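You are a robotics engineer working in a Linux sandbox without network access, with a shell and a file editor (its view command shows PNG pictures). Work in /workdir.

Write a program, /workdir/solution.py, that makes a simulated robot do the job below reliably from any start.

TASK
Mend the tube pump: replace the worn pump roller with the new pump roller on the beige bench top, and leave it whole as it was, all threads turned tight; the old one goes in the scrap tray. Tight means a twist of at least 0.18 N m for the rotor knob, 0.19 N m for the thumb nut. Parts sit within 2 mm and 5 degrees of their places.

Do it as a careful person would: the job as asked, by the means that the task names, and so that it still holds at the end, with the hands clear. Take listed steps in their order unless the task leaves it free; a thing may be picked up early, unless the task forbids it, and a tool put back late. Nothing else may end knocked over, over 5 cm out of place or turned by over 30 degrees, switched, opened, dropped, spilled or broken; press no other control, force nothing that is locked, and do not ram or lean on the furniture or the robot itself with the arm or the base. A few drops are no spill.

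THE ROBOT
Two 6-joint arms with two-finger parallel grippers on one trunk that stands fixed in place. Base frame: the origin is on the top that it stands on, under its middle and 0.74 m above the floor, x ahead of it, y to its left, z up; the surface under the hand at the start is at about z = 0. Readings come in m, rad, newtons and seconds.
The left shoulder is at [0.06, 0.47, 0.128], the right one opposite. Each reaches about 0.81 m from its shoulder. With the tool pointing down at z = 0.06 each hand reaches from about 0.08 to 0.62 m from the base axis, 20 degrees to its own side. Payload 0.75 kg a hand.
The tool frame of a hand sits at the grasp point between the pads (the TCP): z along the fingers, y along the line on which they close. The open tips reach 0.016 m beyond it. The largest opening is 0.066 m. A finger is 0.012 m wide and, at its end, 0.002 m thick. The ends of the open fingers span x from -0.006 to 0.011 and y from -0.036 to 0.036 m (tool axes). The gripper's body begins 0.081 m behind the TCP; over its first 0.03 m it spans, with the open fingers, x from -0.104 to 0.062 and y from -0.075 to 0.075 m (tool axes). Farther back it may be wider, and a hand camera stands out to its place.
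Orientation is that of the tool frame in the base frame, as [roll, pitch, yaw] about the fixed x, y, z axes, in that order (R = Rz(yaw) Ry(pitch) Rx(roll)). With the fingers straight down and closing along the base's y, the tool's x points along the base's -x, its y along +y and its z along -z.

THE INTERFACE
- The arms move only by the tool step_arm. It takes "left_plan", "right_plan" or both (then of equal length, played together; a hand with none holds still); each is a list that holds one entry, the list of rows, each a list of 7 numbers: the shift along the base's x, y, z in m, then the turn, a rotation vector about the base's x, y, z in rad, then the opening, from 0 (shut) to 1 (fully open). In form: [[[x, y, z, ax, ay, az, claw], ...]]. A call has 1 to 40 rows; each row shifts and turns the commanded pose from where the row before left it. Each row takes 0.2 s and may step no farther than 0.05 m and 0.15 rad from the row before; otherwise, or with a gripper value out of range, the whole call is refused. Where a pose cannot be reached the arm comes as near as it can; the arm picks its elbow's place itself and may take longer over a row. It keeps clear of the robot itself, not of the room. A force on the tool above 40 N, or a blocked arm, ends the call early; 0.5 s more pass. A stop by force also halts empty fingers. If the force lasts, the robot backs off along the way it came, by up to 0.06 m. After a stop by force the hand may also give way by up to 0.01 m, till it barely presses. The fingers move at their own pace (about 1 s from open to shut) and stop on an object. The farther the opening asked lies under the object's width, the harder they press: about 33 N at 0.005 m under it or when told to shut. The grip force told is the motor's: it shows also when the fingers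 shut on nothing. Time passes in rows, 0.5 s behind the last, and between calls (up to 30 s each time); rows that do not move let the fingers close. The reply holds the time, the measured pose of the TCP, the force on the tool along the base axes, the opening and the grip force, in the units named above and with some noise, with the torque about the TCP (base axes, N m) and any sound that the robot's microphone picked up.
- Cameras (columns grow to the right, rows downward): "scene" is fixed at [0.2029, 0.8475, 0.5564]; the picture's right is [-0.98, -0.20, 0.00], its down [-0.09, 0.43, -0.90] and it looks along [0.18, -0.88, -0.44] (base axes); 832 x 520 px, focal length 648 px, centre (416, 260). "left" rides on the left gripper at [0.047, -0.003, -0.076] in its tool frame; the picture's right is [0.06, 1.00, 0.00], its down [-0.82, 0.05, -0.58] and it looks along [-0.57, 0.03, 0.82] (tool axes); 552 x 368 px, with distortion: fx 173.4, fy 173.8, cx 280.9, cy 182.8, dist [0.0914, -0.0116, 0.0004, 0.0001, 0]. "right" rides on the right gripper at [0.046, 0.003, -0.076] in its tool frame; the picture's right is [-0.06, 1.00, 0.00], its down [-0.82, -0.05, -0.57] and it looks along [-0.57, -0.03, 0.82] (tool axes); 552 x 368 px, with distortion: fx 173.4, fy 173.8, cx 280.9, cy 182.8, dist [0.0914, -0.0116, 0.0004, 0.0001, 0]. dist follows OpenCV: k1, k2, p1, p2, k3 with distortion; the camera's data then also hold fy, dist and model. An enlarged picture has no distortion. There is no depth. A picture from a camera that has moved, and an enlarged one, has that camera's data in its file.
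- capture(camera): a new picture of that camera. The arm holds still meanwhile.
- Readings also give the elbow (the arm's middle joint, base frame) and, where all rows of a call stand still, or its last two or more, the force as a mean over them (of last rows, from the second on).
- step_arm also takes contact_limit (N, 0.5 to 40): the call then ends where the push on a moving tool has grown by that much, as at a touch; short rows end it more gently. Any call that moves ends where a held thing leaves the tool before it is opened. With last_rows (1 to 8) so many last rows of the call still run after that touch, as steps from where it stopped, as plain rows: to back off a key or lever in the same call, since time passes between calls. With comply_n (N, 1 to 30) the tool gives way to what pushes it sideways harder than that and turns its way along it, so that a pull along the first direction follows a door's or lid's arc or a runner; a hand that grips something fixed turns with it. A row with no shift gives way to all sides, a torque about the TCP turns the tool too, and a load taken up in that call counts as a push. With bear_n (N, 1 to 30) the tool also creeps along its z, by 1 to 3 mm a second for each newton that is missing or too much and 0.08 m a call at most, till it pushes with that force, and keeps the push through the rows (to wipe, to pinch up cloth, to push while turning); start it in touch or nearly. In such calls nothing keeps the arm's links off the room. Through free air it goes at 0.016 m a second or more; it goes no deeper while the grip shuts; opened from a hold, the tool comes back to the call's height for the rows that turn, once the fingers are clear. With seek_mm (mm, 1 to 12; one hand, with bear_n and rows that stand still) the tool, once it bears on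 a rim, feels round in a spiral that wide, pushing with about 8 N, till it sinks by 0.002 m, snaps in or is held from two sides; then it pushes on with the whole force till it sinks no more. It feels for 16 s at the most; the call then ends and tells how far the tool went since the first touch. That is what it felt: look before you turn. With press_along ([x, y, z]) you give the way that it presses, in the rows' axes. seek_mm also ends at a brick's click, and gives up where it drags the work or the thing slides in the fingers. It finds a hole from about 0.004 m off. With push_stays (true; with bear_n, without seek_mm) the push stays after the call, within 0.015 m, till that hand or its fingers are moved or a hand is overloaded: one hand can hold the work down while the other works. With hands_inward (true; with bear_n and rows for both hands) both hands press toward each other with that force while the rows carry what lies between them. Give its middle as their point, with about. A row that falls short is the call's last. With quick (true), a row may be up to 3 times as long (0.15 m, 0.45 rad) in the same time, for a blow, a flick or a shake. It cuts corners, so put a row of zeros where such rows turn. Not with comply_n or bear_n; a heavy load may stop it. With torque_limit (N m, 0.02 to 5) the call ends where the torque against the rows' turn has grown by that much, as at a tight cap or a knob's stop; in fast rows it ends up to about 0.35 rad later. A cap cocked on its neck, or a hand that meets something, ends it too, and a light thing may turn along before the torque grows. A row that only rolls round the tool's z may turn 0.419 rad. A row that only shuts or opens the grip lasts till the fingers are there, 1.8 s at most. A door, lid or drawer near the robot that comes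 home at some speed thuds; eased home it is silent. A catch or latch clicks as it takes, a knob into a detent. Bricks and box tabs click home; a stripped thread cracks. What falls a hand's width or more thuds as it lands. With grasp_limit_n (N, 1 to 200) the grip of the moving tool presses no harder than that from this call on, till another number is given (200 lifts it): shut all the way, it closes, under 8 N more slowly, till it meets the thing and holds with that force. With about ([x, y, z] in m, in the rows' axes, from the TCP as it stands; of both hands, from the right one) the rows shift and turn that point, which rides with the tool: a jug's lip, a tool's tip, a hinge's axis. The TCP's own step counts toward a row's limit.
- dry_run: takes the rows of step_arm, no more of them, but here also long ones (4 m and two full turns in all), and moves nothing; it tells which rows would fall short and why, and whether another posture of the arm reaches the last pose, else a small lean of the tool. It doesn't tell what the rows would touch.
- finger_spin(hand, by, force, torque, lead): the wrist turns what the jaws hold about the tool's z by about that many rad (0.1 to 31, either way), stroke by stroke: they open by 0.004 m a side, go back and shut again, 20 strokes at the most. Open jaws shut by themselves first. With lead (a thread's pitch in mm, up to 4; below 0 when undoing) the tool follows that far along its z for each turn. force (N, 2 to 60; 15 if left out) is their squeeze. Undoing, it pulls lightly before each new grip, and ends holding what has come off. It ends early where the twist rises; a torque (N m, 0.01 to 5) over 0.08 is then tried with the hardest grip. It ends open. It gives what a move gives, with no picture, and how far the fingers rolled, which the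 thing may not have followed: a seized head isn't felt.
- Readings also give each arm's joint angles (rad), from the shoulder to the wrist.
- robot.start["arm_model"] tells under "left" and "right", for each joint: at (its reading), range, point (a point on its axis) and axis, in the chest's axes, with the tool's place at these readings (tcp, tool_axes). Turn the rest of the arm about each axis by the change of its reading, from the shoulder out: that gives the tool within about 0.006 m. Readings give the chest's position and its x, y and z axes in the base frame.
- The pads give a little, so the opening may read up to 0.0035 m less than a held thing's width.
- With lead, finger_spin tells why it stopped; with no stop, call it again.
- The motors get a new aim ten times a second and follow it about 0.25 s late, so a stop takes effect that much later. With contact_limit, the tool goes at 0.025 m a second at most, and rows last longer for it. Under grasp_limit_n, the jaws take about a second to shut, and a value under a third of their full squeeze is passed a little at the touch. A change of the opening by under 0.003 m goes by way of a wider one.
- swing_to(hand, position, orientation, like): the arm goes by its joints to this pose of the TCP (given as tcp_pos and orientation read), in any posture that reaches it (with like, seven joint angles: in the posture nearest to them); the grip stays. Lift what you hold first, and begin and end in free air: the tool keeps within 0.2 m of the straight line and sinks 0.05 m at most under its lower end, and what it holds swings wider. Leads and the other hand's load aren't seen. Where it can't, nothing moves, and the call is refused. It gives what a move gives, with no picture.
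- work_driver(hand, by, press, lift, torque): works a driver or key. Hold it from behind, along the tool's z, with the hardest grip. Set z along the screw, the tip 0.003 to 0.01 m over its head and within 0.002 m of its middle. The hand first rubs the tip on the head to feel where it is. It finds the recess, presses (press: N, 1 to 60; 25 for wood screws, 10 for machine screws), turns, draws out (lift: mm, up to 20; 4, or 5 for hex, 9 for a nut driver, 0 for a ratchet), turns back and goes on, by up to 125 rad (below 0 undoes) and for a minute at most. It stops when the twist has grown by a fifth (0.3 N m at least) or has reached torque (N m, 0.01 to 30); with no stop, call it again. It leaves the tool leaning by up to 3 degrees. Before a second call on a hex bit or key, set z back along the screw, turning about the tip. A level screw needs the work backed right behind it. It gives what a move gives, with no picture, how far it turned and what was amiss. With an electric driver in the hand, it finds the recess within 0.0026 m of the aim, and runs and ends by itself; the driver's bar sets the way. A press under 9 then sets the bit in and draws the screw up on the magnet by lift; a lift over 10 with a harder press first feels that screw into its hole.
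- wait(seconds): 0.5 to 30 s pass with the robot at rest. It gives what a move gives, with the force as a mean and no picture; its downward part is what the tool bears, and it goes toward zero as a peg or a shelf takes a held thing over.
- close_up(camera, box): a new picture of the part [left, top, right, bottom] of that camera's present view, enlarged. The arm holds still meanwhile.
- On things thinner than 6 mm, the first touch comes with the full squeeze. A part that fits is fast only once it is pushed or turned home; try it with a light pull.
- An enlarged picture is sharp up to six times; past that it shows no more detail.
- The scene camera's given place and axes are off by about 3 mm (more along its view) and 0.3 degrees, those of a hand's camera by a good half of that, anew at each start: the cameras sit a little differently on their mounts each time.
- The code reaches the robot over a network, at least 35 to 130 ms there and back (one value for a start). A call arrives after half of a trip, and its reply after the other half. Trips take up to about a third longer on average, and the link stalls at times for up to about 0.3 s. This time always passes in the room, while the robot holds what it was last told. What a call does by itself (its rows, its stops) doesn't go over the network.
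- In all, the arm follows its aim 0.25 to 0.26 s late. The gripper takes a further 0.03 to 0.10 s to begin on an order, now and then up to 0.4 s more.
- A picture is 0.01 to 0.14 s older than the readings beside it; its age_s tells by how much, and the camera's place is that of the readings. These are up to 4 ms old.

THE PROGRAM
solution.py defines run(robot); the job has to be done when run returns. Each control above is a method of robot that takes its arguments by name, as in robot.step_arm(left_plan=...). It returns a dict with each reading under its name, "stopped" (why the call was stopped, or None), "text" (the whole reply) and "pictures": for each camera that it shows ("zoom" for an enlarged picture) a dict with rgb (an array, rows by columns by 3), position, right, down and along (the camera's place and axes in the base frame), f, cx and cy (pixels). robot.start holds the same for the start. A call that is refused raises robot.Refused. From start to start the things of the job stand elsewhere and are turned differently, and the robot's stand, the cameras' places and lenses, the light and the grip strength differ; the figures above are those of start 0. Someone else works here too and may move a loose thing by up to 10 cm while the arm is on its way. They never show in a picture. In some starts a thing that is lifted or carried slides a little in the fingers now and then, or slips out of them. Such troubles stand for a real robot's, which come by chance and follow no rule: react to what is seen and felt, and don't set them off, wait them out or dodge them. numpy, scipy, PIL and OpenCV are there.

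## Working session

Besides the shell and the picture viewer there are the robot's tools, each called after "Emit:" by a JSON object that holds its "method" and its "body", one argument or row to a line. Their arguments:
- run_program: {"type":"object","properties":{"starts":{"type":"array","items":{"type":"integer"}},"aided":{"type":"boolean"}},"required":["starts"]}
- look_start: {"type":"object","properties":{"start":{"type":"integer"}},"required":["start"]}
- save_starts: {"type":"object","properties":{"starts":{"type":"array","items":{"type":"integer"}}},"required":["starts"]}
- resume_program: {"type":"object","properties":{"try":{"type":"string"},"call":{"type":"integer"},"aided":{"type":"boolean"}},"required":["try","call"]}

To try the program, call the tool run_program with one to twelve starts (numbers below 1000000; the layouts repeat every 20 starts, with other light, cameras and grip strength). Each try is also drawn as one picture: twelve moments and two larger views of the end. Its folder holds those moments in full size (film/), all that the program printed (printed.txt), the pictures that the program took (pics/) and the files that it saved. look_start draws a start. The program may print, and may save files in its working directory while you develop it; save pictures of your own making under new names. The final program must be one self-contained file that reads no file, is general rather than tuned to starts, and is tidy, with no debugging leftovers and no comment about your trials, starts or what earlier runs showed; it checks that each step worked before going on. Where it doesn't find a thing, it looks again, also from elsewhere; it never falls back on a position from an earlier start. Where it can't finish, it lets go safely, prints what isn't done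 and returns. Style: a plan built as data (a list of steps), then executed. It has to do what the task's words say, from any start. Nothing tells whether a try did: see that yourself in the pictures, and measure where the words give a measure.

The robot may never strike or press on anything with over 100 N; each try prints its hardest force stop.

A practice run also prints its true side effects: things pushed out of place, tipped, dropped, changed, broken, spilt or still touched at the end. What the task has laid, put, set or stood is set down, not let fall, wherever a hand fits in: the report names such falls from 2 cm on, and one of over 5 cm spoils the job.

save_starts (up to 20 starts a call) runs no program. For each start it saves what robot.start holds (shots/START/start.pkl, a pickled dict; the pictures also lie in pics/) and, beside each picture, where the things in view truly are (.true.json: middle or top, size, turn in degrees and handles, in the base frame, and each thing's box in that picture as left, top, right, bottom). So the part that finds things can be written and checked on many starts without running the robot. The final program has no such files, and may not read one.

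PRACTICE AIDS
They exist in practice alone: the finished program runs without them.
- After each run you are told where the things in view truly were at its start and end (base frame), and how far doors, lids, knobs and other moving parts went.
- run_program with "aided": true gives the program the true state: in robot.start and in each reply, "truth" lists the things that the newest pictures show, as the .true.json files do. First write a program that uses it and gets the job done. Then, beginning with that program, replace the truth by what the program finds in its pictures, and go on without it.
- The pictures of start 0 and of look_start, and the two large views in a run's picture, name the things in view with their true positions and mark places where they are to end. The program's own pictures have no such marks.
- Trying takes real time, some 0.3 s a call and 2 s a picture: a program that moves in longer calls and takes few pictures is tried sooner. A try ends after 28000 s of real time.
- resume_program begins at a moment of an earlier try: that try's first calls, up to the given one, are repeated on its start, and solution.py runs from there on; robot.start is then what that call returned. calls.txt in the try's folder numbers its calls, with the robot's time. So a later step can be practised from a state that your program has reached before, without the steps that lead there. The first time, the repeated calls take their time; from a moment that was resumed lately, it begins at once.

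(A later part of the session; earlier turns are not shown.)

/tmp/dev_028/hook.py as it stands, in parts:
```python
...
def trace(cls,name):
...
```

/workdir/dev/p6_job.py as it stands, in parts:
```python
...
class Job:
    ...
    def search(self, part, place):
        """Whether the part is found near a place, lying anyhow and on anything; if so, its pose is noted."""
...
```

```bash
cd /workdir; sed -n 381,730p dev/p6_job.py
```

```text
        raise Trouble(f"the {part.name} is not where it was")

    def true_up(self, arm, part):
        """Correct the camera's place on the hand, so that a part on the pump is seen to stand still as the wrist rolls."""
        turns, places = [], []
        for wound in (-2.1, 0, 2.1):
            arm.roll_to(wound)
            turns.append(self.refit_pump(arm).tool[:2, :2])
            places.append(apply(self.pose_of(part), UP * part.kind.hold)[:2])
        error = np.linalg.lstsq(np.vstack(turns - np.mean(turns, 0)), np.ravel(places - np.mean(places, 0)), rcond=None)[0]
        if norm(error) < 0.004:
            arm.mount, arm.trued = shifted(arm.mount, (*-error, 0)), True

    def approach(self, part, goal=None):
        """Bring the open fingers round the part. Returns the arm and the pose at which it grips."""
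        kind, on_pump = part.kind, part.place == "seat"
        strain, arm, grip = self.best_grip(part, goal) if part.place != "lost" else (np.inf, None, None)
        if strain > 20:
            raise Trouble(f"the {part.name} was not found within reach")
        self.make_way_for(arm)
        arm.claw = min(1.0, (kind.width + (0.02 if part.place == "bench" else kind.play)) / WIDEST)
        self.hover(arm, self.pose_of(part) @ grip)
        if on_pump and kind.threaded and not arm.trued:
            self.true_up(arm, part)
            arm.travel(at_height(self.pose_of(part) @ grip, arm.pose[2, 3]))
        if on_pump:
            self.refit_pump(arm)
        elif part.place == "astray":
            self.close_in(arm, part, grip)
        else:
            self.home_in(arm, part, grip)
        tool, above = self.pose_of(part) @ grip, kind.height - kind.hold + 0.02 - kind.pad[2]
        self.descend(arm, part, tool, above)
        arm.settle(shifted(tool, UP * above), kind.pad, 0.002, 0.005)
        self.descend(arm, part, tool, 0.003, pace=0.01)
        return arm, tool

    def close_on(self, arm, part, force):
        arm.set_gap(0, grasp_limit_n=force)
        self.check_grip(arm, part)

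    def centre(self, arm, part, slack, slack_z):
        """Bring the open fingers back to the middle of a threaded part."""
        pose = self.pose_of(part)
        tool = pose @ part.kind.grip(facing(inv(pose) @ arm.pose))
        miss = between(arm.pose, tool)[0]
        if norm(miss[:2]) < 0.012:
            miss = arm.settle(tool, part.kind.pad, slack, slack_z, tries=9)
        if norm(miss[:2]) > slack + 0.002 or abs(miss[2]) > 2 * slack_z:
            raise Trouble(f"the hand has strayed from the {part.name}")

    def regrip(self, arm, part, wound, force):
        """Let go of a threaded part, see whether the pump has moved, wind the wrist and take hold again."""
        if arm.gap < part.kind.width + part.kind.play / 2:
            arm.set_gap(part.kind.width + part.kind.play)
            self.refit_pump(arm)
        self.centre(arm, part, 0.002, 0.006)
        arm.roll_to(wound)
        self.centre(arm, part, 0.0009, 0.004)
        self.close_on(arm, part, force)

    def turn(self, arm, part, angle, **options):
        """Turn the gripped part on its thread. False if that was cut short."""
        start = arm.wound
        through = arm.roll(angle, rise=-angle * PITCH / (2 * np.pi), **options)
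        part.proud -= (arm.wound - start) * PITCH / (2 * np.pi)
        return through

    def comes_up(self, arm):
        """Whether a light pull lifts what the hand holds; if not, the pull is taken back."""
        start, pulled = arm.pose[2, 3], 0.0
        while pulled < 0.024 and arm.force[2] > -6:
            arm.nudge(UP * 0.002)
            pulled += 0.002
            if arm.pose[2, 3] > start + 0.003:
                return True
        arm.nudge(-UP * min(pulled, 0.006))
        return False

    def unscrew(self, arm, part):
        """Turn the part off its thread stroke by stroke; a light pull tells when it is free."""
        for _ in range(12):
            self.regrip(arm, part, FULL_STROKE, 11 if part.proud > PITCH / 2 else 25)
            self.turn(arm, part, -FULL_STROKE - arm.wound)
            held = inv(arm.pose) @ self.pose_of(part)
            if part.proud > part.kind.stroke - 2 * PITCH and self.comes_up(arm):
                return held
        raise Trouble(f"the {part.name} does not come off")

    def pick(self, part, goal=None):
        """Take the part from its seat or from the bench. Returns the arm that holds it."""
        arm, tool = self.approach(part, goal)
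        if part.place == "seat" and part.kind.threaded:
            held = self.unscrew(arm, part)
            self.close_on(arm, part, 25)
        else:
            arm.settle(tool, part.kind.pad, slack_z=0.0022, slack_yaw=0.02)
            self.close_on(arm, part, 25)
            held = inv(arm.pose) @ self.pose_of(part)
            if part.place == "astray" and not self.comes_up(arm):
                raise Trouble(f"the {part.name} is caught")
        part.place, part.pose = "hand", shifted(held, (0, -apply(held, (0, 0, part.kind.hold))[1], 0))
        self.holder = (arm, part)
        arm.travel(shifted(arm.pose, UP * (part.kind.stroke + 0.014)), pace=0.006)
        self.refit_held(arm, part)
        return arm

    def stand_up(self, part):
        """Take a fallen or stray part, and set it down on the bench on its foot, or at least nearer to upright."""
        if part.kind.two_ended:
            lying, strain = part.pose, self.best_grip(part)[0]
            part.pose = lying @ frame(UP * part.kind.height, (0, np.pi, 0))
            if self.best_grip(part)[0] > strain:
                part.pose = lying
        self.park(self.pick(part), part)

    def fetch(self, part, goal):
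        """Pick the part, upright, for a goal; where one arm can't do both, by way of a spot that both arms reach."""
        for _ in range(9):
            with contextlib.suppress(Moved):
                if part.untidy:
                    self.stand_up(part)
                elif part.place != "lost" and self.best_grip(part, goal)[0] > 12:
                    self.park(self.pick(part), part, shared=True)
                else:
                    return self.pick(part, goal)
        raise Trouble(f"the {part.name} does not stay on its foot")

    def lower(self, arm, part, goal, entry=np.inf):
        """Step down until the held part rests on something, steering it above `entry`. Returns its height above the goal."""
        foot, owed, free = part.pose[:3, 3], 0.0, 1.0
        for _ in range(40):
            self.check_grip(arm, part)
            now = arm.pose @ part.pose
            height = now[2, 3] - goal[2, 3]
            if arm.force[2] > free + 4.5 and owed > 0.001 or owed > 0.018 or height < -0.008:
                break
            if owed < 0.001:
                free = np.clip(arm.force[2], 1.0, free + 1)
            step = 0.004 if 0.008 < height < entry - 0.003 else 0.002
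            if height < entry:
                arm.nudge(-UP * step)
            else:
                arm.nudge(*arm.correction_step(shifted(goal, UP * (height - step)) @ inv(part.pose), foot))
            owed = max(0.0, owed + step + (arm.pose @ part.pose)[2, 3] - now[2, 3])
        return height

    def let_go(self, arm, part, place):
        self.holder = None
        part.place, part.pose = place, arm.pose @ part.pose
        part.proud *= part.kind.threaded
        if arm.force[2] > 4:
            arm.nudge(UP * 0.004)
        arm.set_gap(part.kind.width + (part.kind.play if place == "seat" else 0.02))
        self.withdraw(arm, part)

    def withdraw(self, arm, part):
        arm.travel(shifted(arm.pose, UP * (part.kind.height - part.kind.hold + 0.04)), pace=0.01)

    def set_down(self, arm, part, spot):
        arm.travel(shifted(spot, UP * 0.04) @ inv(part.pose))
        self.refit_held(arm, part)
        above = shifted(spot, UP * 0.01) @ inv(part.pose)
        arm.travel(above, pace=0.012)
        arm.settle(above, part.pose[:3, 3], 0.002, 0.005)
        self.lower(arm, part, spot)
        self.let_go(arm, part, "bench")
        shift, turn = between(spot, part.pose)
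        if not self.sight(arm, part, shifted(swivelled(spot, turn[2]), shift * (1, 1, 0)), 0.012):
            part.place = "lost"
            raise Trouble(f"the {part.name} does not stand where it was set down")

    def park(self, arm, part, shared=False):
        """Set the held part down on the bench, at a spot that is seen to be free."""
        for _ in range(4):
            spot = self.parking_spot(arm, part, shared)
            self.hover(arm, spot @ inv(part.pose))
            clutter = self.clutter_at(arm, part, spot, is_beige)
            if len(clutter) < 8:
                return self.set_down(arm, part, spot)
            self.room = np.minimum(self.room, norm(CELLS - clutter.mean(0), axis=-1) - 0.02).astype(np.float32)
        raise Trouble(f"there is no free spot for the {part.name}")

    def touch_down(self, arm, part, goal):
        """Lower the held part on to its pins, anew if it lands off its mark. Returns its height above the goal."""
        stroke = part.kind.stroke
        for attempt in range(3):
            arm.settle(shifted(goal, UP * (stroke + 0.005)) @ inv(part.pose), part.pose[:3, 3], 0.0004, 0.003, 0.015)
            height = self.lower(arm, part, goal, stroke)
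            if attempt == 2 or height < stroke - 0.003 or norm(between(arm.pose @ part.pose, goal)[0][:2]) < 0.0013:
                break
            arm.rise(0.007)
        if not part.kind.threaded and HOME < height < stroke - 0.003:
            arm.rock()
            height = self.lower(arm, part, goal)
        return height

    def insert(self, arm, part):
        """Put the held part on its pins, or turn it on to its thread; after a miss, aim a little aside."""
        kind = part.kind
        seat = part.seat if kind.period else inv(self.pump) @ self.easiest_turn(arm, part, self.pump @ part.seat)[0]
        self.hover(arm, self.pump @ seat @ inv(part.pose))
        for aim in AIMS:
            if kind.threaded:
                arm.roll_to(-FULL_STROKE)
                seat = part.seat @ upright(0, 0, 0, heading(inv(self.pump) @ arm.pose @ part.pose))
            self.refit_pump(arm)
            self.refit_held(arm, part)
            arm.settle(shifted(self.pump @ seat, UP * (kind.stroke + 0.012)) @ inv(part.pose), part.pose[:3, 3], 0.002, 0.005)
            self.refit_pump(arm)
            self.refit_held(arm, part)
            if kind.threaded and np.pi - tilt(part.pose) > 0.12:
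                raise Trouble(f"the {part.name} sits askew in the fingers")
            height = self.touch_down(arm, part, self.pump @ upright(*aim) @ seat)
            if kind.threaded:
                part.proud = kind.stroke
                self.close_on(arm, part, 11)
                self.turn(arm, part, FULL_STROKE - arm.wound)
            if not self.comes_up(arm) if kind.threaded else height < HOME:
                return
            arm.rise(kind.stroke + 0.018 - height)
        raise Trouble(f"the {part.name} does not go on")

    def nip_up(self, arm, part):
        """Turn a part that has met its seat on in small steps. False if the twist does not come."""
        self.regrip(arm, part, 0.0, 33)
        twists = [0.0, 0.0]
        for _ in range(24):
            self.turn(arm, part, 0.05)
            twists.append(arm.twist)
            if np.mean(twists[-3:]) > TIGHT:
                return True
        return False

    def free_hands(self):
        """After a trouble: let go of what is fast, and set down what is still held."""
        if self.holder:
            arm, part = self.holder
            if arm.gap < part.kind.width - 0.006:
                self.holder, part.place, part.dropped = None, "lost", True
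                part.pose = upright(*arm.pose[:2, 3], 0, heading(arm.pose @ part.pose))
            elif self.comes_up(arm):
                self.park(arm, part)
            else:
                self.let_go(arm, part, "seat")
        for arm in self.arms:
            if arm.claw == 0:
                arm.set_gap(max(arm.gap + 0.013, 0.029))
            arm.travel(at_height(arm.pose, LOOKOUT), pace=0.015)

    # -- the steps of the plan

    def take_off(self, name):
        part = self.parts[name]
        if part.place != "bench":
            self.park(self.pick(part), part)

    def scrap(self, name):
        part, floor = self.parts[name], shifted(self.tray, UP * TRAY_FLOOR)
        if part.dropped or part.place != "bench" or not self.in_tray(part.pose[:2, 3]):
            part.dropped = False
            arm = self.fetch(part, floor)
            spot = self.easiest_turn(arm, part, floor)[0]
            self.hover(arm, spot @ inv(part.pose))
            if len(self.clutter_at(arm, part, spot, is_red)) > 12:
                raise Trouble("the scrap tray is not where it was")
            self.set_down(arm, part, spot)

    def put_on(self, name):
        part = self.parts[name]
        arm = self.fetch(part, self.pump @ part.seat)
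        self.insert(arm, part)
        self.let_go(arm, part, "seat")
        if not self.is_home(arm, part):
            raise Trouble(f"the {part.name} is not in its place")

    def tighten(self, name):
        part = self.parts[name]
        if part.place != "seat":
            self.put_on(name)
        arm, _ = self.approach(part)
        for _ in range(12):
            self.regrip(arm, part, -FULL_STROKE, 11)
            pace = 0.41 if part.proud > 2.2 * PITCH else 0.2
            if not self.turn(arm, part, FULL_STROKE - arm.wound, pace=pace, torque_limit=0.09) and self.nip_up(arm, part):
                arm.set_gap(part.kind.width + part.kind.play)
                self.withdraw(arm, part)
                part.proud = 0.0
                if self.is_home(arm, part):
                    return
                break
        raise Trouble(f"the {part.name} does not get tight on its seat")

    def stand_clear(self):
        for arm in self.arms:
            arm.travel(at_height(arm.pose, LOOKOUT), arm.home)


# ---------------------------------------------------------------- the plan

PLAN = [
    ("look_round",),
    ("take_off", "left nut"),
    ("take_off", "right nut"),
    ("take_off", "guard"),
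    ("take_off", "knob"),
    ("take_off", "disc"),
    ("scrap", "worn roller"),
    ("put_on", "new roller"),
    ("put_on", "disc"),
    ("put_on", "knob"),
    ("tighten", "knob"),
    ("put_on", "guard"),
    ("put_on", "left nut"),
    ("tighten", "left nut"),
    ("put_on", "right nut"),
    ("tighten", "right nut"),
    ("stand_clear",),
]
TRIES = 6


def succeeds(robot, *actions):
    """Carry out these actions; False, with a word on why, at the first that does not work."""
    try:
        for action, *arguments in actions:
            action(*arguments)
    except (Trouble, robot.Refused) as trouble:
        print(f"Trouble: {trouble}")
        return False
    return True


def execute(robot, job, plan):
    """Carry out each step; after a trouble, free the hands, look round anew and try the step again."""
    for index, (verb, *names) in enumerate(plan):
        step = (getattr(job, verb), *names)
        again = [(job.free_hands,), step] if verb == "look_round" else [(job.free_hands,), (job.look_round,), step]
        if not (succeeds(robot, step) or any(succeeds(robot, *again) for _ in range(TRIES - 1))):
            succeeds(robot, (job.free_hands,), (job.stand_clear,))
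            print("Not done:", "; ".join(" ".join(left).replace("_", " ") for left in plan[index:]))
            return
    print("The pump is mended.")


def run(robot):
    execute(robot, Job(robot), PLAN)
```

```bash
cd /workdir; cat dev/hook.py dev/x3.py dev/x7.py dev/x8.py; cat dev/lib.py; cat tmp/ed.py
```

```text
# ======== dev only ========
import pickle, os, time
np.set_printoptions(suppress=True, linewidth=200, precision=4)
CAP=[1500,8000]
class Spy:
    def __init__(s, robot, n=0): s._r=robot; s.start=robot.start; s.Refused=robot.Refused; s.n=n; s.log=[]; s.truth=robot.start.get('truth'); s.t0=time.time()
    def __getattr__(s, name):
        def f(**k):
            if s.n>CAP[0] or time.time()-s.t0>CAP[1]: raise RuntimeError('dev cap')
            t0=time.time(); r=getattr(s._r,name)(**k); s.n+=1; r['wall']=time.time()-t0; s.t=r.get('t',getattr(s,'__dict__').get('t',0))
            if r.get('truth'): s.truth=r['truth']
            if name=='step_arm' and (extra(r) or r['stopped']): print('   !',s.n,r['stopped'],extra(r))
            s.log.append((s.n,name,k,{a:b for a,b in r.items() if a!='pictures'})); return r
        return f
def mm(v): return np.round(np.array(v)*1000,1).tolist()
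def dg(v): return np.round(np.degrees(v),1).tolist()
def show(T): return f'{mm(T[:3,3])} tilt {dg(T[:2,2])} yaw {dg(heading(T))}'
def extra(r): return ' | '.join(l for l in r['text'].split('\n') if not l.startswith(('left_','right_','left joints allow','right joints allow','chest','t:','stops so far')))
def state(name,obj,robot):
    G=globals()
    class P(pickle.Pickler):
        def persistent_id(s,o):
            if o is robot: return 'robot'
            if isinstance(o,Kind): return next(k for k in G if G[k] is o)
            n=getattr(o,'__name__',None)
            if isinstance(n,str) and G.get(n) is o and getattr(o,'__module__','')==__name__: return n
    P(open(f'state_{name}.pkl','wb')).dump((robot.n,obj)); print('STATE',name,'call',robot.n)
def restore(path,robot):
    G=globals()
    class U(pickle.Unpickler):
        def persistent_load(s,i): return robot if i=='robot' else G[i]
    robot.n,obj=U(open(path,'rb')).load(); return obj
VIEWS=[]; FITS=[]
_shoot=Arm.shoot
def _spy_shoot(self,*a,**k):
    shot=_shoot(self,*a,**k); v=self.develop(shot); shot[0]['index']=len(VIEWS)
    VIEWS.append(dict(side=self.side,camera=v.camera,tool=v.tool,read_pose=v.read_pose,joints=v.joints,gap=self.gap,gains=self.gains.copy(),f=v.focal,centre=v.centre,n=self.robot.n,truth=self.robot.truth,mount=self.mount,offsets=self.offsets.copy(),pic={a:b for a,b in shot[0].items() if a!='rgb'}))
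    return shot
Arm.shoot=_spy_shoot
def overlay(v,source,pose,colour,im=None):
    if im is None: im=cv2.resize(np.clip(v.rgb,0,255).astype(np.uint8),None,fx=2,fy=2,interpolation=cv2.INTER_CUBIC)
    for pts,n,r in source(v,pose):
        for p in (v.project(pts) if len(pts) else []): cv2.circle(im,(int(p[0]*2+1),int(p[1]*2+1)),1,colour,-1)
    return im
def load_views(run):
    import glob
    out=[]
    for d,f in zip(pickle.load(open(run+'/views.pkl','rb')),sorted(glob.glob(run+'/pics/*_zoom.png'),key=lambda f:int(os.path.basename(f).split('_')[0]))):
        v=View(dict(rgb=cv2.imread(f)[...,::-1],f=d['f'],cx=d['centre'][0]+.5,cy=d['centre'][1]+.5),d['camera'],d['gains'])
        for k in d:
            if k not in('centre',): setattr(v,k,d[k])
        for side in (-1,1): v.hide(apply(v.tool,(np.vstack([FINGER_TIP,FINGER_BACK])+(0,d['gap']/2,0))*(1,side,1)))
        v.file=f; v.shot=(dict(d.get('pic',{}),rgb=cv2.imread(f)[...,::-1]),d['joints'],d['gap']); out.append(v)
    return out
def montage(ims,path,cols=3,scale=1):
    ims=[cv2.resize(np.clip(i,0,255).astype(np.uint8),None,fx=scale,fy=scale,interpolation=cv2.INTER_AREA) for i in ims]
    ims+= [ims[0]*0]*(-len(ims)%cols); cv2.imwrite(path,np.vstack([np.hstack(ims[i:i+cols]) for i in range(0,len(ims),cols)])[...,::-1])
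TRUE={'left nut':'thumb nut','right nut':'thumb nut','guard':'pump guard','knob':'rotor knob','disc':'rotor disc','worn roller':'worn pump roller','new roller':'pump roller'}
ROBOT=[None]; DEPTH=[0]
def brief(x):
    if isinstance(x,Part): return x.name
    if isinstance(x,Arm): return x.side
    if isinstance(x,np.ndarray): return show(x) if x.shape==(4,4) else str(x)
    if isinstance(x,np.floating): return f'{x:.4f}'
    if isinstance(x,tuple): return ' '.join(brief(i) for i in x)
    if isinstance(x,list): return '..'
    if isinstance(x,float): return f'{x:.4f}'
    return str(x)
def trace(cls,name):
    f=getattr(cls,name)
    def g(self,*a,**k):
        r=ROBOT[0]; n=r.n if r else 0; out='?'
        try:
            out=f(self,*a,**k); return out
        except Exception as e: out=f'RAISED {type(e).__name__} {e}'; raise
        finally:
            arm=self if isinstance(self,Arm) else next((x for x in a if isinstance(x,Arm)),None)
            if r: print(f'[{n}-{r.n} t{r.__dict__.get("t",0):.0f}] {name}({" ".join(brief(x) for x in a if isinstance(x,(Part,Arm,str)))})',brief(out) if out is not None else '',*([f'F{arm.force.round(0).tolist()} gap {arm.gap*1000:.1f}'] if arm else []))
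    setattr(cls,name,g)
_fit=Fit.__init__
def _spy_fit(self,views,source,pose,*a,**k):
    _fit(self,views,source,pose,*a,**k)
    import sys; who=sys._getframe(1).f_code.co_name
    if ROBOT[0] and who not in('find_pump','<listcomp>','<genexpr>') and VIEWS:
        d=inv(pose)@self.pose; i=len(VIEWS)-1; VIEWS[-1].setdefault('fits',[]).append((who,pose,self.pose))
        print(f'      v{i} {who} {self.share:.2f}/{self.count} moved {mm(d[:3,3]+d[:3,2]*.11*(who=="fit_pump")-UP*.11*(who=="fit_pump"))} {dg(between(np.eye(4),d)[1])}')
Fit.__init__=_spy_fit

import builtins,traceback
def dev_run(robot,body):
    robot=Spy(robot); ROBOT[0]=robot; out=open('trace.txt','w',buffering=1)
    globals()['print']=lambda *a,**k: builtins.print(*a,**k,file=out)
    try: body(robot)
    except Exception: t=traceback.format_exc(); out.write(t); builtins.print(t[-400:])
    finally: pickle.dump(robot.log,open('log.pkl','wb')); pickle.dump(VIEWS,open('views.pkl','wb'))
for n in 'look_round find sight best_grip parking_spot comes_up unscrew lower touch_down pick set_down insert nip_up is_home stand_up free_hands true_up search close_in'.split(): trace(Job,n)
for n in ('anchor','rock'): trace(Arm,n) if n=='rock' else None
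_turn=Job.turn
def _t(s,arm,part,angle,**k):
    r=_turn(s,arm,part,angle,**k); P=inv(s.pump@part.seat)@arm.pose
    print(f'    turn {arm.side} {angle:.2f} {r} turns {part.proud*1000:.2f} twist {arm.twist:.2f} at {mm(P[:3,3]-UP*part.kind.hold)} F{arm.force.round(0).tolist()} gap {arm.gap*1000:.1f}'); return r
Job.turn=_t
_tu=Job.true_up
def _u(s,arm,part):
    m=arm.mount; _tu(s,arm,part); print('      mount moved',mm((arm.mount-m)[:3,3]))
Job.true_up=_u
_cl=Job.clutter_at
def _c(s,*a):
    r=_cl(s,*a); print('      clutter',len(r)); return r
Job.clutter_at=_c
_climb=climb
def climb(*a,**k):
    r=_climb(*a,**k); print('      climb',round(r[0],2),mm(r[1])); return r
_vo=Job.views_of
def _vo2(s,place):
    n=len(VIEWS); vs=_vo(s,place)
    for k,v in enumerate(vs): VIEWS[n+k]['camera']=v.camera; VIEWS[n+k]['search']=(place,s.pump.copy(),[(p.name,p.place,s.pose_of(p)) for p in s.parts.values()])
    return vs
Job.views_of=_vo2
_se=Job.search
def _se2(s,part,place):
    r=_se(s,part,place); p=s.pose_of(part); print('SEARCHED',part.name,'views',len(VIEWS),r,part.place,mm(apply(inv(s.pump),part.kind.middle(p))),dg(tilt(p))); return r
Job.search=_se2
def _wrap(verb):
    f=getattr(Job,verb)
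    def g(s,*a):
        print('=====',verb,*a); r=f(s,*a); state(verb+'_'+'_'.join(a).replace(' ','_'),s,ROBOT[0]); return r
    setattr(Job,verb,g)
for v in 'look_round take_off scrap put_on tighten'.split(): _wrap(v)
_run=run
def summary():
    L=open('trace.txt').read().split('\n'); builtins.print('calls',ROBOT[0].n,'t',round(ROBOT[0].t),*[l[:110] for l in L if l.startswith(('Trouble','Not done','The pump'))][:8],sep=' | ')
def body(robot):
    RESUME
def run(robot): dev_run(robot,body); summary()

# practice only: let parts go over the pump, to see how they land
RNG=np.random.default_rng()
ORDER=['left nut','right nut','guard','knob','disc','worn roller','new roller']
DROPS=dict(first=None,done=set(),count=0)
def _truth(s,part):
    tr=[t for t in ROBOT[0].truth or [] if t['name']==TRUE[part.name]]
    return [(mm(apply(inv(s.pump),t['centre'])),t['tilt'],round(t['yaw']-np.degrees(heading(s.pump)))) for t in tr]
_hover=Job.hover
def _dropping_hover(s,arm,tool):
    part=s.holder[1] if s.holder else None
    if DROPS['first'] is None: DROPS['first']=FIRST(s)
    if part is not None and (DROPS['count'] or part.name==DROPS['first']) and DROPS['count']<MOST:
        here=arm.pose; leaving=norm(here[:2,3]-s.pump[:2,3])<.06 and here[2,3]>.09; coming=norm(tool[:2,3]-s.pump[:2,3])<.06 and tool[2,3]>.08
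        if leaving!=coming and (part.name,leaving) not in DROPS['done']:
            DROPS['done'].add((part.name,leaving)); DROPS['count']+=1
            z=max(top for *_,top in s.obstacles())+max(norm(part.pose[:3,3]),.016)+.02
            way=(tool-here)[:2,3]; way/=norm(way); d=RNG.uniform(*RANGE)
            at=here[:2,3]+way*d if leaving else tool[:2,3]-way*d
            start=at_height(here if leaving else tool,z); start[:2,3]=at-way*.02
            arm.travel(at_height(here,z),start)
            arm.claw=.9; arm.nudge((*(way*.03),0),pace=.015); arm.set_gap(0)
            print('DROP',part.name,'leaving' if leaving else 'coming','at',mm(apply(inv(s.pump),arm.pose[:3,3])))
            DROPS['last']=part
            raise Trouble('staged drop of the '+part.name)
    return _hover(s,arm,tool)
Job.hover=_dropping_hover
_cal=Job.calibrate_at
def _cal2(s,pump):
    _cal(s,pump)
    if DROPS.get('last'):
        part=DROPS.pop('last'); print('LANDED',part.name,_truth(s,part),'views',len(VIEWS)); state(f"landed{DROPS['count']}",s,ROBOT[0])
Job.calibrate_at=_cal2
_fh=Job.free_hands
def _fh2(s):
    _fh(s)
    if DROPS.get('last'): state(f"dropped{DROPS['count']}",s,ROBOT[0])
Job.free_hands=_fh2
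CAP[:]=[2000,9000]
def summary():
    L=open('trace.txt').read().split('\n'); builtins.print('calls',ROBOT[0].n,'t',round(ROBOT[0].t),*[l[:60] for l in L if l.startswith(('Trouble','Not done','The pump'))][:10],sep=' | ')
RANGE=(0.01,.09); MOST=3; TRIES=5
def FIRST(s): return RNG.choice(['right nut','right nut','guard','guard','knob','disc','worn roller','new roller','new roller']).item()
import glob
for f in sorted(glob.glob('/workdir/dev/p[0-9]_*.py'))+['/workdir/dev/hook.py']: exec(compile(open(f).read(),f,'exec'))
import re
def sub(path,old,new,n=1):
    s=open(path).read(); assert s.count(old)==n,(path,old,s.count(old)); open(path,'w').write(s.replace(old,new))
def put(path,name,new):
    """replace a function/method by name"""
    s=open(path).read(); m=re.search(r'^( *)def '+name+r'\(',s,re.M); assert m,name
    ind=m.group(1); rest=s[m.end():]
    e=re.search(r'\n\n+(?='+(ind+r'\S|' if ind else '')+r'\S)',rest); end=m.end()+(e.start() if e else len(rest.rstrip('\n')))
    open(path,'w').write(s[:m.start()]+new.strip('\n')+s[end:])
G,V,A,B,P,J=['/workdir/dev/'+n+'.py' for n in('p1_geom','p2_vision','p3_arm','p4_bench','p5_parts','p6_job')]
```

```bash
cd /workdir; python3 - <<'E'
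import glob,re,collections
import numpy as np
d=collections.defaultdict(list)
for f in glob.glob('runs/02[5-9]*/trace.txt'):
    L=open(f).read().split('\n'); sh=[]
    for l in L:
        m=re.search(r'v\d+ (fit_resting|sight) ([\d.]+)/',l)
        if m: sh.append(float(m[2]))
        m=re.search(r'\] sight\((left|right) (.*?)\) (True|False)',l)
        if m:
            if sh: d[m[2]].append((max(sh),f))
            sh=[]
for k,v in d.items():
    v.sort(); print(k,len(v),[(a,b.split('/')[1]) for a,b in v if a>.45][:8])
E
ls runs | tail -14; grep -n "STATE landed\|LANDED\|DROP" runs/029_start24[0148]/trace.txt
```

```text
new roller 199 [(0.76, '025_start43'), (0.82, '025_start43'), (0.82, '028_start220'), (0.85, '026_start101'), (0.85, '026_start108'), (0.85, '028_start238'), (0.85, '029_start246'), (0.85, '029_start246')]
left nut 216 [(0.7, '029_start253'), (0.71, '029_start253'), (0.72, '029_start253'), (0.75, '025_start58'), (0.77, '029_start253'), (0.8, '027_start204'), (0.8, '029_start244'), (0.81, '025_start58')]
right nut 226 [(0.62, '029_start253'), (0.62, '029_start253'), (0.69, '025_start46'), (0.72, '025_start46'), (0.73, '025_start40'), (0.74, '029_start253'), (0.76, '025_start40'), (0.76, '025_start46')]
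guard 195 [(0.48, '027_start200'), (0.49, '029_start246'), (0.51, '028_start229'), (0.52, '025_start45'), (0.55, '029_start249'), (0.58, '026_start107'), (0.58, '029_start246'), (0.62, '026_start107')]
knob 199 [(0.46, '029_start241'), (0.59, '025_start58'), (0.63, '025_start46'), (0.66, '025_start58'), (0.67, '025_start46'), (0.67, '025_start50'), (0.67, '025_start58'), (0.68, '025_start50')]
disc 207 [(0.46, '025_start51'), (0.46, '025_start51'), (0.46, '025_start51'), (0.46, '025_start51'), (0.47, '025_start51'), (0.47, '025_start51'), (0.47, '025_start51'), (0.48, '025_start51')]
worn roller 118 [(0.46, '028_start239'), (0.51, '028_start223'), (0.53, '025_start45'), (0.53, '026_start106'), (0.54, '025_start45'), (0.54, '025_start56'), (0.54, '026_start106'), (0.54, '028_start223')]
028_start238
028_start239
029_start240
029_start241
029_start242
029_start243
029_start244
029_start245
029_start246
029_start247
029_start248
029_start249
029_start251
029_start253
runs/029_start240/trace.txt:95:DROP guard leaving at [-38.4, -31.1, 187.3]
runs/029_start240/trace.txt:101:LANDED guard [([-123.4, -153.7, 17.0], 0, 33)] views 55
runs/029_start240/trace.txt:102:STATE landed1 call 227
runs/029_start240/trace.txt:170:DROP knob leaving at [-60.7, -16.6, 166.4]
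runs/029_start240/trace.txt:176:LANDED knob [([-85.3, 24.9, 12.0], 47, 178)] views 80
runs/029_start240/trace.txt:177:STATE landed2 call 329
runs/029_start240/trace.txt:265:DROP disc leaving at [-95.6, -11.9, 170.1]
runs/029_start240/trace.txt:271:LANDED disc [([-121.7, -49.7, 7.0], 180, 262)] views 100
runs/029_start240/trace.txt:272:STATE landed3 call 388
runs/029_start241/trace.txt:131:DROP knob leaving at [20.7, -49.6, 173.5]
runs/029_start241/trace.txt:136:LANDED knob [([5.7, -15.7, 114.0], 0, 116)] views 82
runs/029_start241/trace.txt:137:STATE landed1 call 338
runs/029_start244/trace.txt:305:DROP new roller coming at [-46.9, -45.6, 170.1]
runs/029_start244/trace.txt:311:LANDED new roller [([-89.5, -169.7, 11.0], 180, 52), ([11.2, 3.7, 87.0], 0, -1), ([-20.8, 4.2, 87.0], 0, -1)] views 107
runs/029_start244/trace.txt:312:STATE landed1 call 443
runs/029_start244/trace.txt:379:DROP disc coming at [38.3, -43.8, 160.7]
runs/029_start244/trace.txt:385:LANDED disc [([-62.4, -149.0, 7.0], 180, 220)] views 137
runs/029_start244/trace.txt:386:STATE landed2 call 547
runs/029_start248/trace.txt:191:DROP disc leaving at [-55.0, -22.7, 163.1]
runs/029_start248/trace.txt:196:LANDED disc [([-28.5, -23.6, 110.0], 47, -8)] views 73
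runs/029_start248/trace.txt:197:STATE landed1 call 324
```

```bash
cd /workdir; grep -n -B3 "sight(.* guard)" runs/026_start107/trace.txt | cut -c1-160; grep -n "worn roller" -B2 runs/026_start106/trace.txt | cut -c1-170 | head -50
```

```text
116-      v46 fit_held 0.86/148 moved [-0.1, 0.0, 0.1] [0.2, -0.3, -0.0]
117-[204-209 t310] lower(left guard) -0.0002 F[0.0, 4.0, 18.0] gap 41.2
118-      v47 fit_resting 0.93/142 moved [-0.2, 0.6, 0.1] [-0.2, -0.0, -0.4]
119:[212-213 t314] sight(left guard) True F[1.0, -0.0, -2.0] gap 62.3
--
419-      v102 fit_resting 0.02/2 moved [10.0, 11.4, -0.7] [0.0, -0.0, 0.9]
420-      v102 fit_resting 0.02/3 moved [1.5, 10.3, -0.4] [0.0, -0.0, -1.2]
421-      v102 fit_resting 0.00/0 moved [-0.7, 0.7, -0.0] [-0.0, 0.0, -0.0]
422:[535-536 t741] sight(left guard) True F[-1.0, 1.0, -1.0] gap 62.4
--
430-      v103 fit_resting 0.07/12 moved [-4.3, -2.4, -1.3] [-0.0, 0.0, 2.9]
431-      v103 fit_resting 0.12/18 moved [-0.9, 2.9, -0.1] [0.0, -0.0, -1.4]
432-      v103 fit_resting 0.09/14 moved [-11.5, -2.2, -0.0] [-0.0, -0.0, -5.7]
433:[537-538 t743] sight(left guard) True F[-0.0, -0.0, 1.0] gap 62.4
--
444-      v104 fit_resting 0.02/2 moved [-0.7, -0.1, 0.0] [0.0, -0.0, 0.0]
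445-      v104 fit_resting 0.00/0 moved [0.2, 0.2, 0.0] [-0.0, -0.0, -0.0]
446-      v104 fit_resting 0.02/2 moved [2.8, -1.3, 0.1] [-0.0, -0.0, -0.3]
447:[539-540 t750] sight(left guard) True F[1.0, -1.0, 0.0] gap 62.4
448-      v105 fit_resting 0.95/177 moved [-0.6, -0.1, -0.2] [-0.1, -0.0, 0.1]
449:[541-542 t752] sight(left guard) True F[0.0, 0.0, 1.0] gap 62.4
205-[327-339 t510] set_down(right disc)  F[0.0, -1.0, -1.0] gap 42.0
206-STATE take_off_disc call 339
207:===== scrap worn roller
208:[339-339 t510] best_grip(worn roller) 0.9294 right [0.8, 2.9, 27.0] tilt [0.0, 0.0] yaw -105.0
209:[339-339 t510] best_grip(worn roller) 0.9294 right [0.8, 2.9, 27.0] tilt [0.0, 0.0] yaw -105.0
--
212-      v65 fit_held 0.87/71 moved [-0.6, 0.1, 0.1] [-0.7, 0.2, -0.0]
213-      v65 fit_held 0.86/71 moved [0.0, 0.1, -0.3] [-0.4, 0.1, -0.0]
214:[339-352 t533] pick(worn roller) right
--
216-      v67 fit_held 0.98/80 moved [0.1, 0.2, -0.3] [-0.4, 0.1, 0.0]
217-      v67 fit_held 0.96/80 moved [0.0, 0.0, -0.2] [-0.3, 0.1, 0.0]
218:[357-363 t544] lower(right worn roller) -0.0010 F[-1.0, -2.0, 11.0] gap 16.8
219-      v68 fit_resting 1.00/99 moved [0.0, -0.9, -0.2] [-0.0, -0.0, -0.0]
220:[366-367 t548] sight(right worn roller) True F[0.0, 0.0, -2.0] gap 37.6
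221:[354-367 t548] set_down(right worn roller)  F[0.0, 0.0, -2.0] gap 37.6
--
321-      v101 fit_resting 0.05/1 moved [-6.5, -4.7, -0.1] [0.0, -0.0, 1.1]
322-      v101 fit_resting 0.03/1 moved [7.4, -4.8, 0.1] [0.0, 0.0, -1.1]
323:[509-510 t740] sight(right worn roller) False F[-1.0, -1.0, -1.0] gap 65.9
--
349-      v102 fit_resting 0.04/2 moved [-0.0, -10.5, -0.1] [0.0, -0.0, 0.6]
350-      v102 fit_resting 0.27/14 moved [-7.6, -11.8, -0.1] [0.0, -0.0, 22.8]
351:[511-512 t742] sight(right worn roller) False F[2.0, 2.0, 2.0] gap 65.9
--
377-      v103 fit_resting 0.21/9 moved [-1.0, -0.7, -0.1] [0.0, -0.0, 7.5]
378-      v103 fit_resting 0.33/14 moved [-0.5, -1.1, -0.0] [0.0, -0.0, -4.1]
379:[513-514 t744] sight(right worn roller) True F[1.0, 1.0, 1.0] gap 65.9
380:[507-514 t744] find(worn roller) 
```

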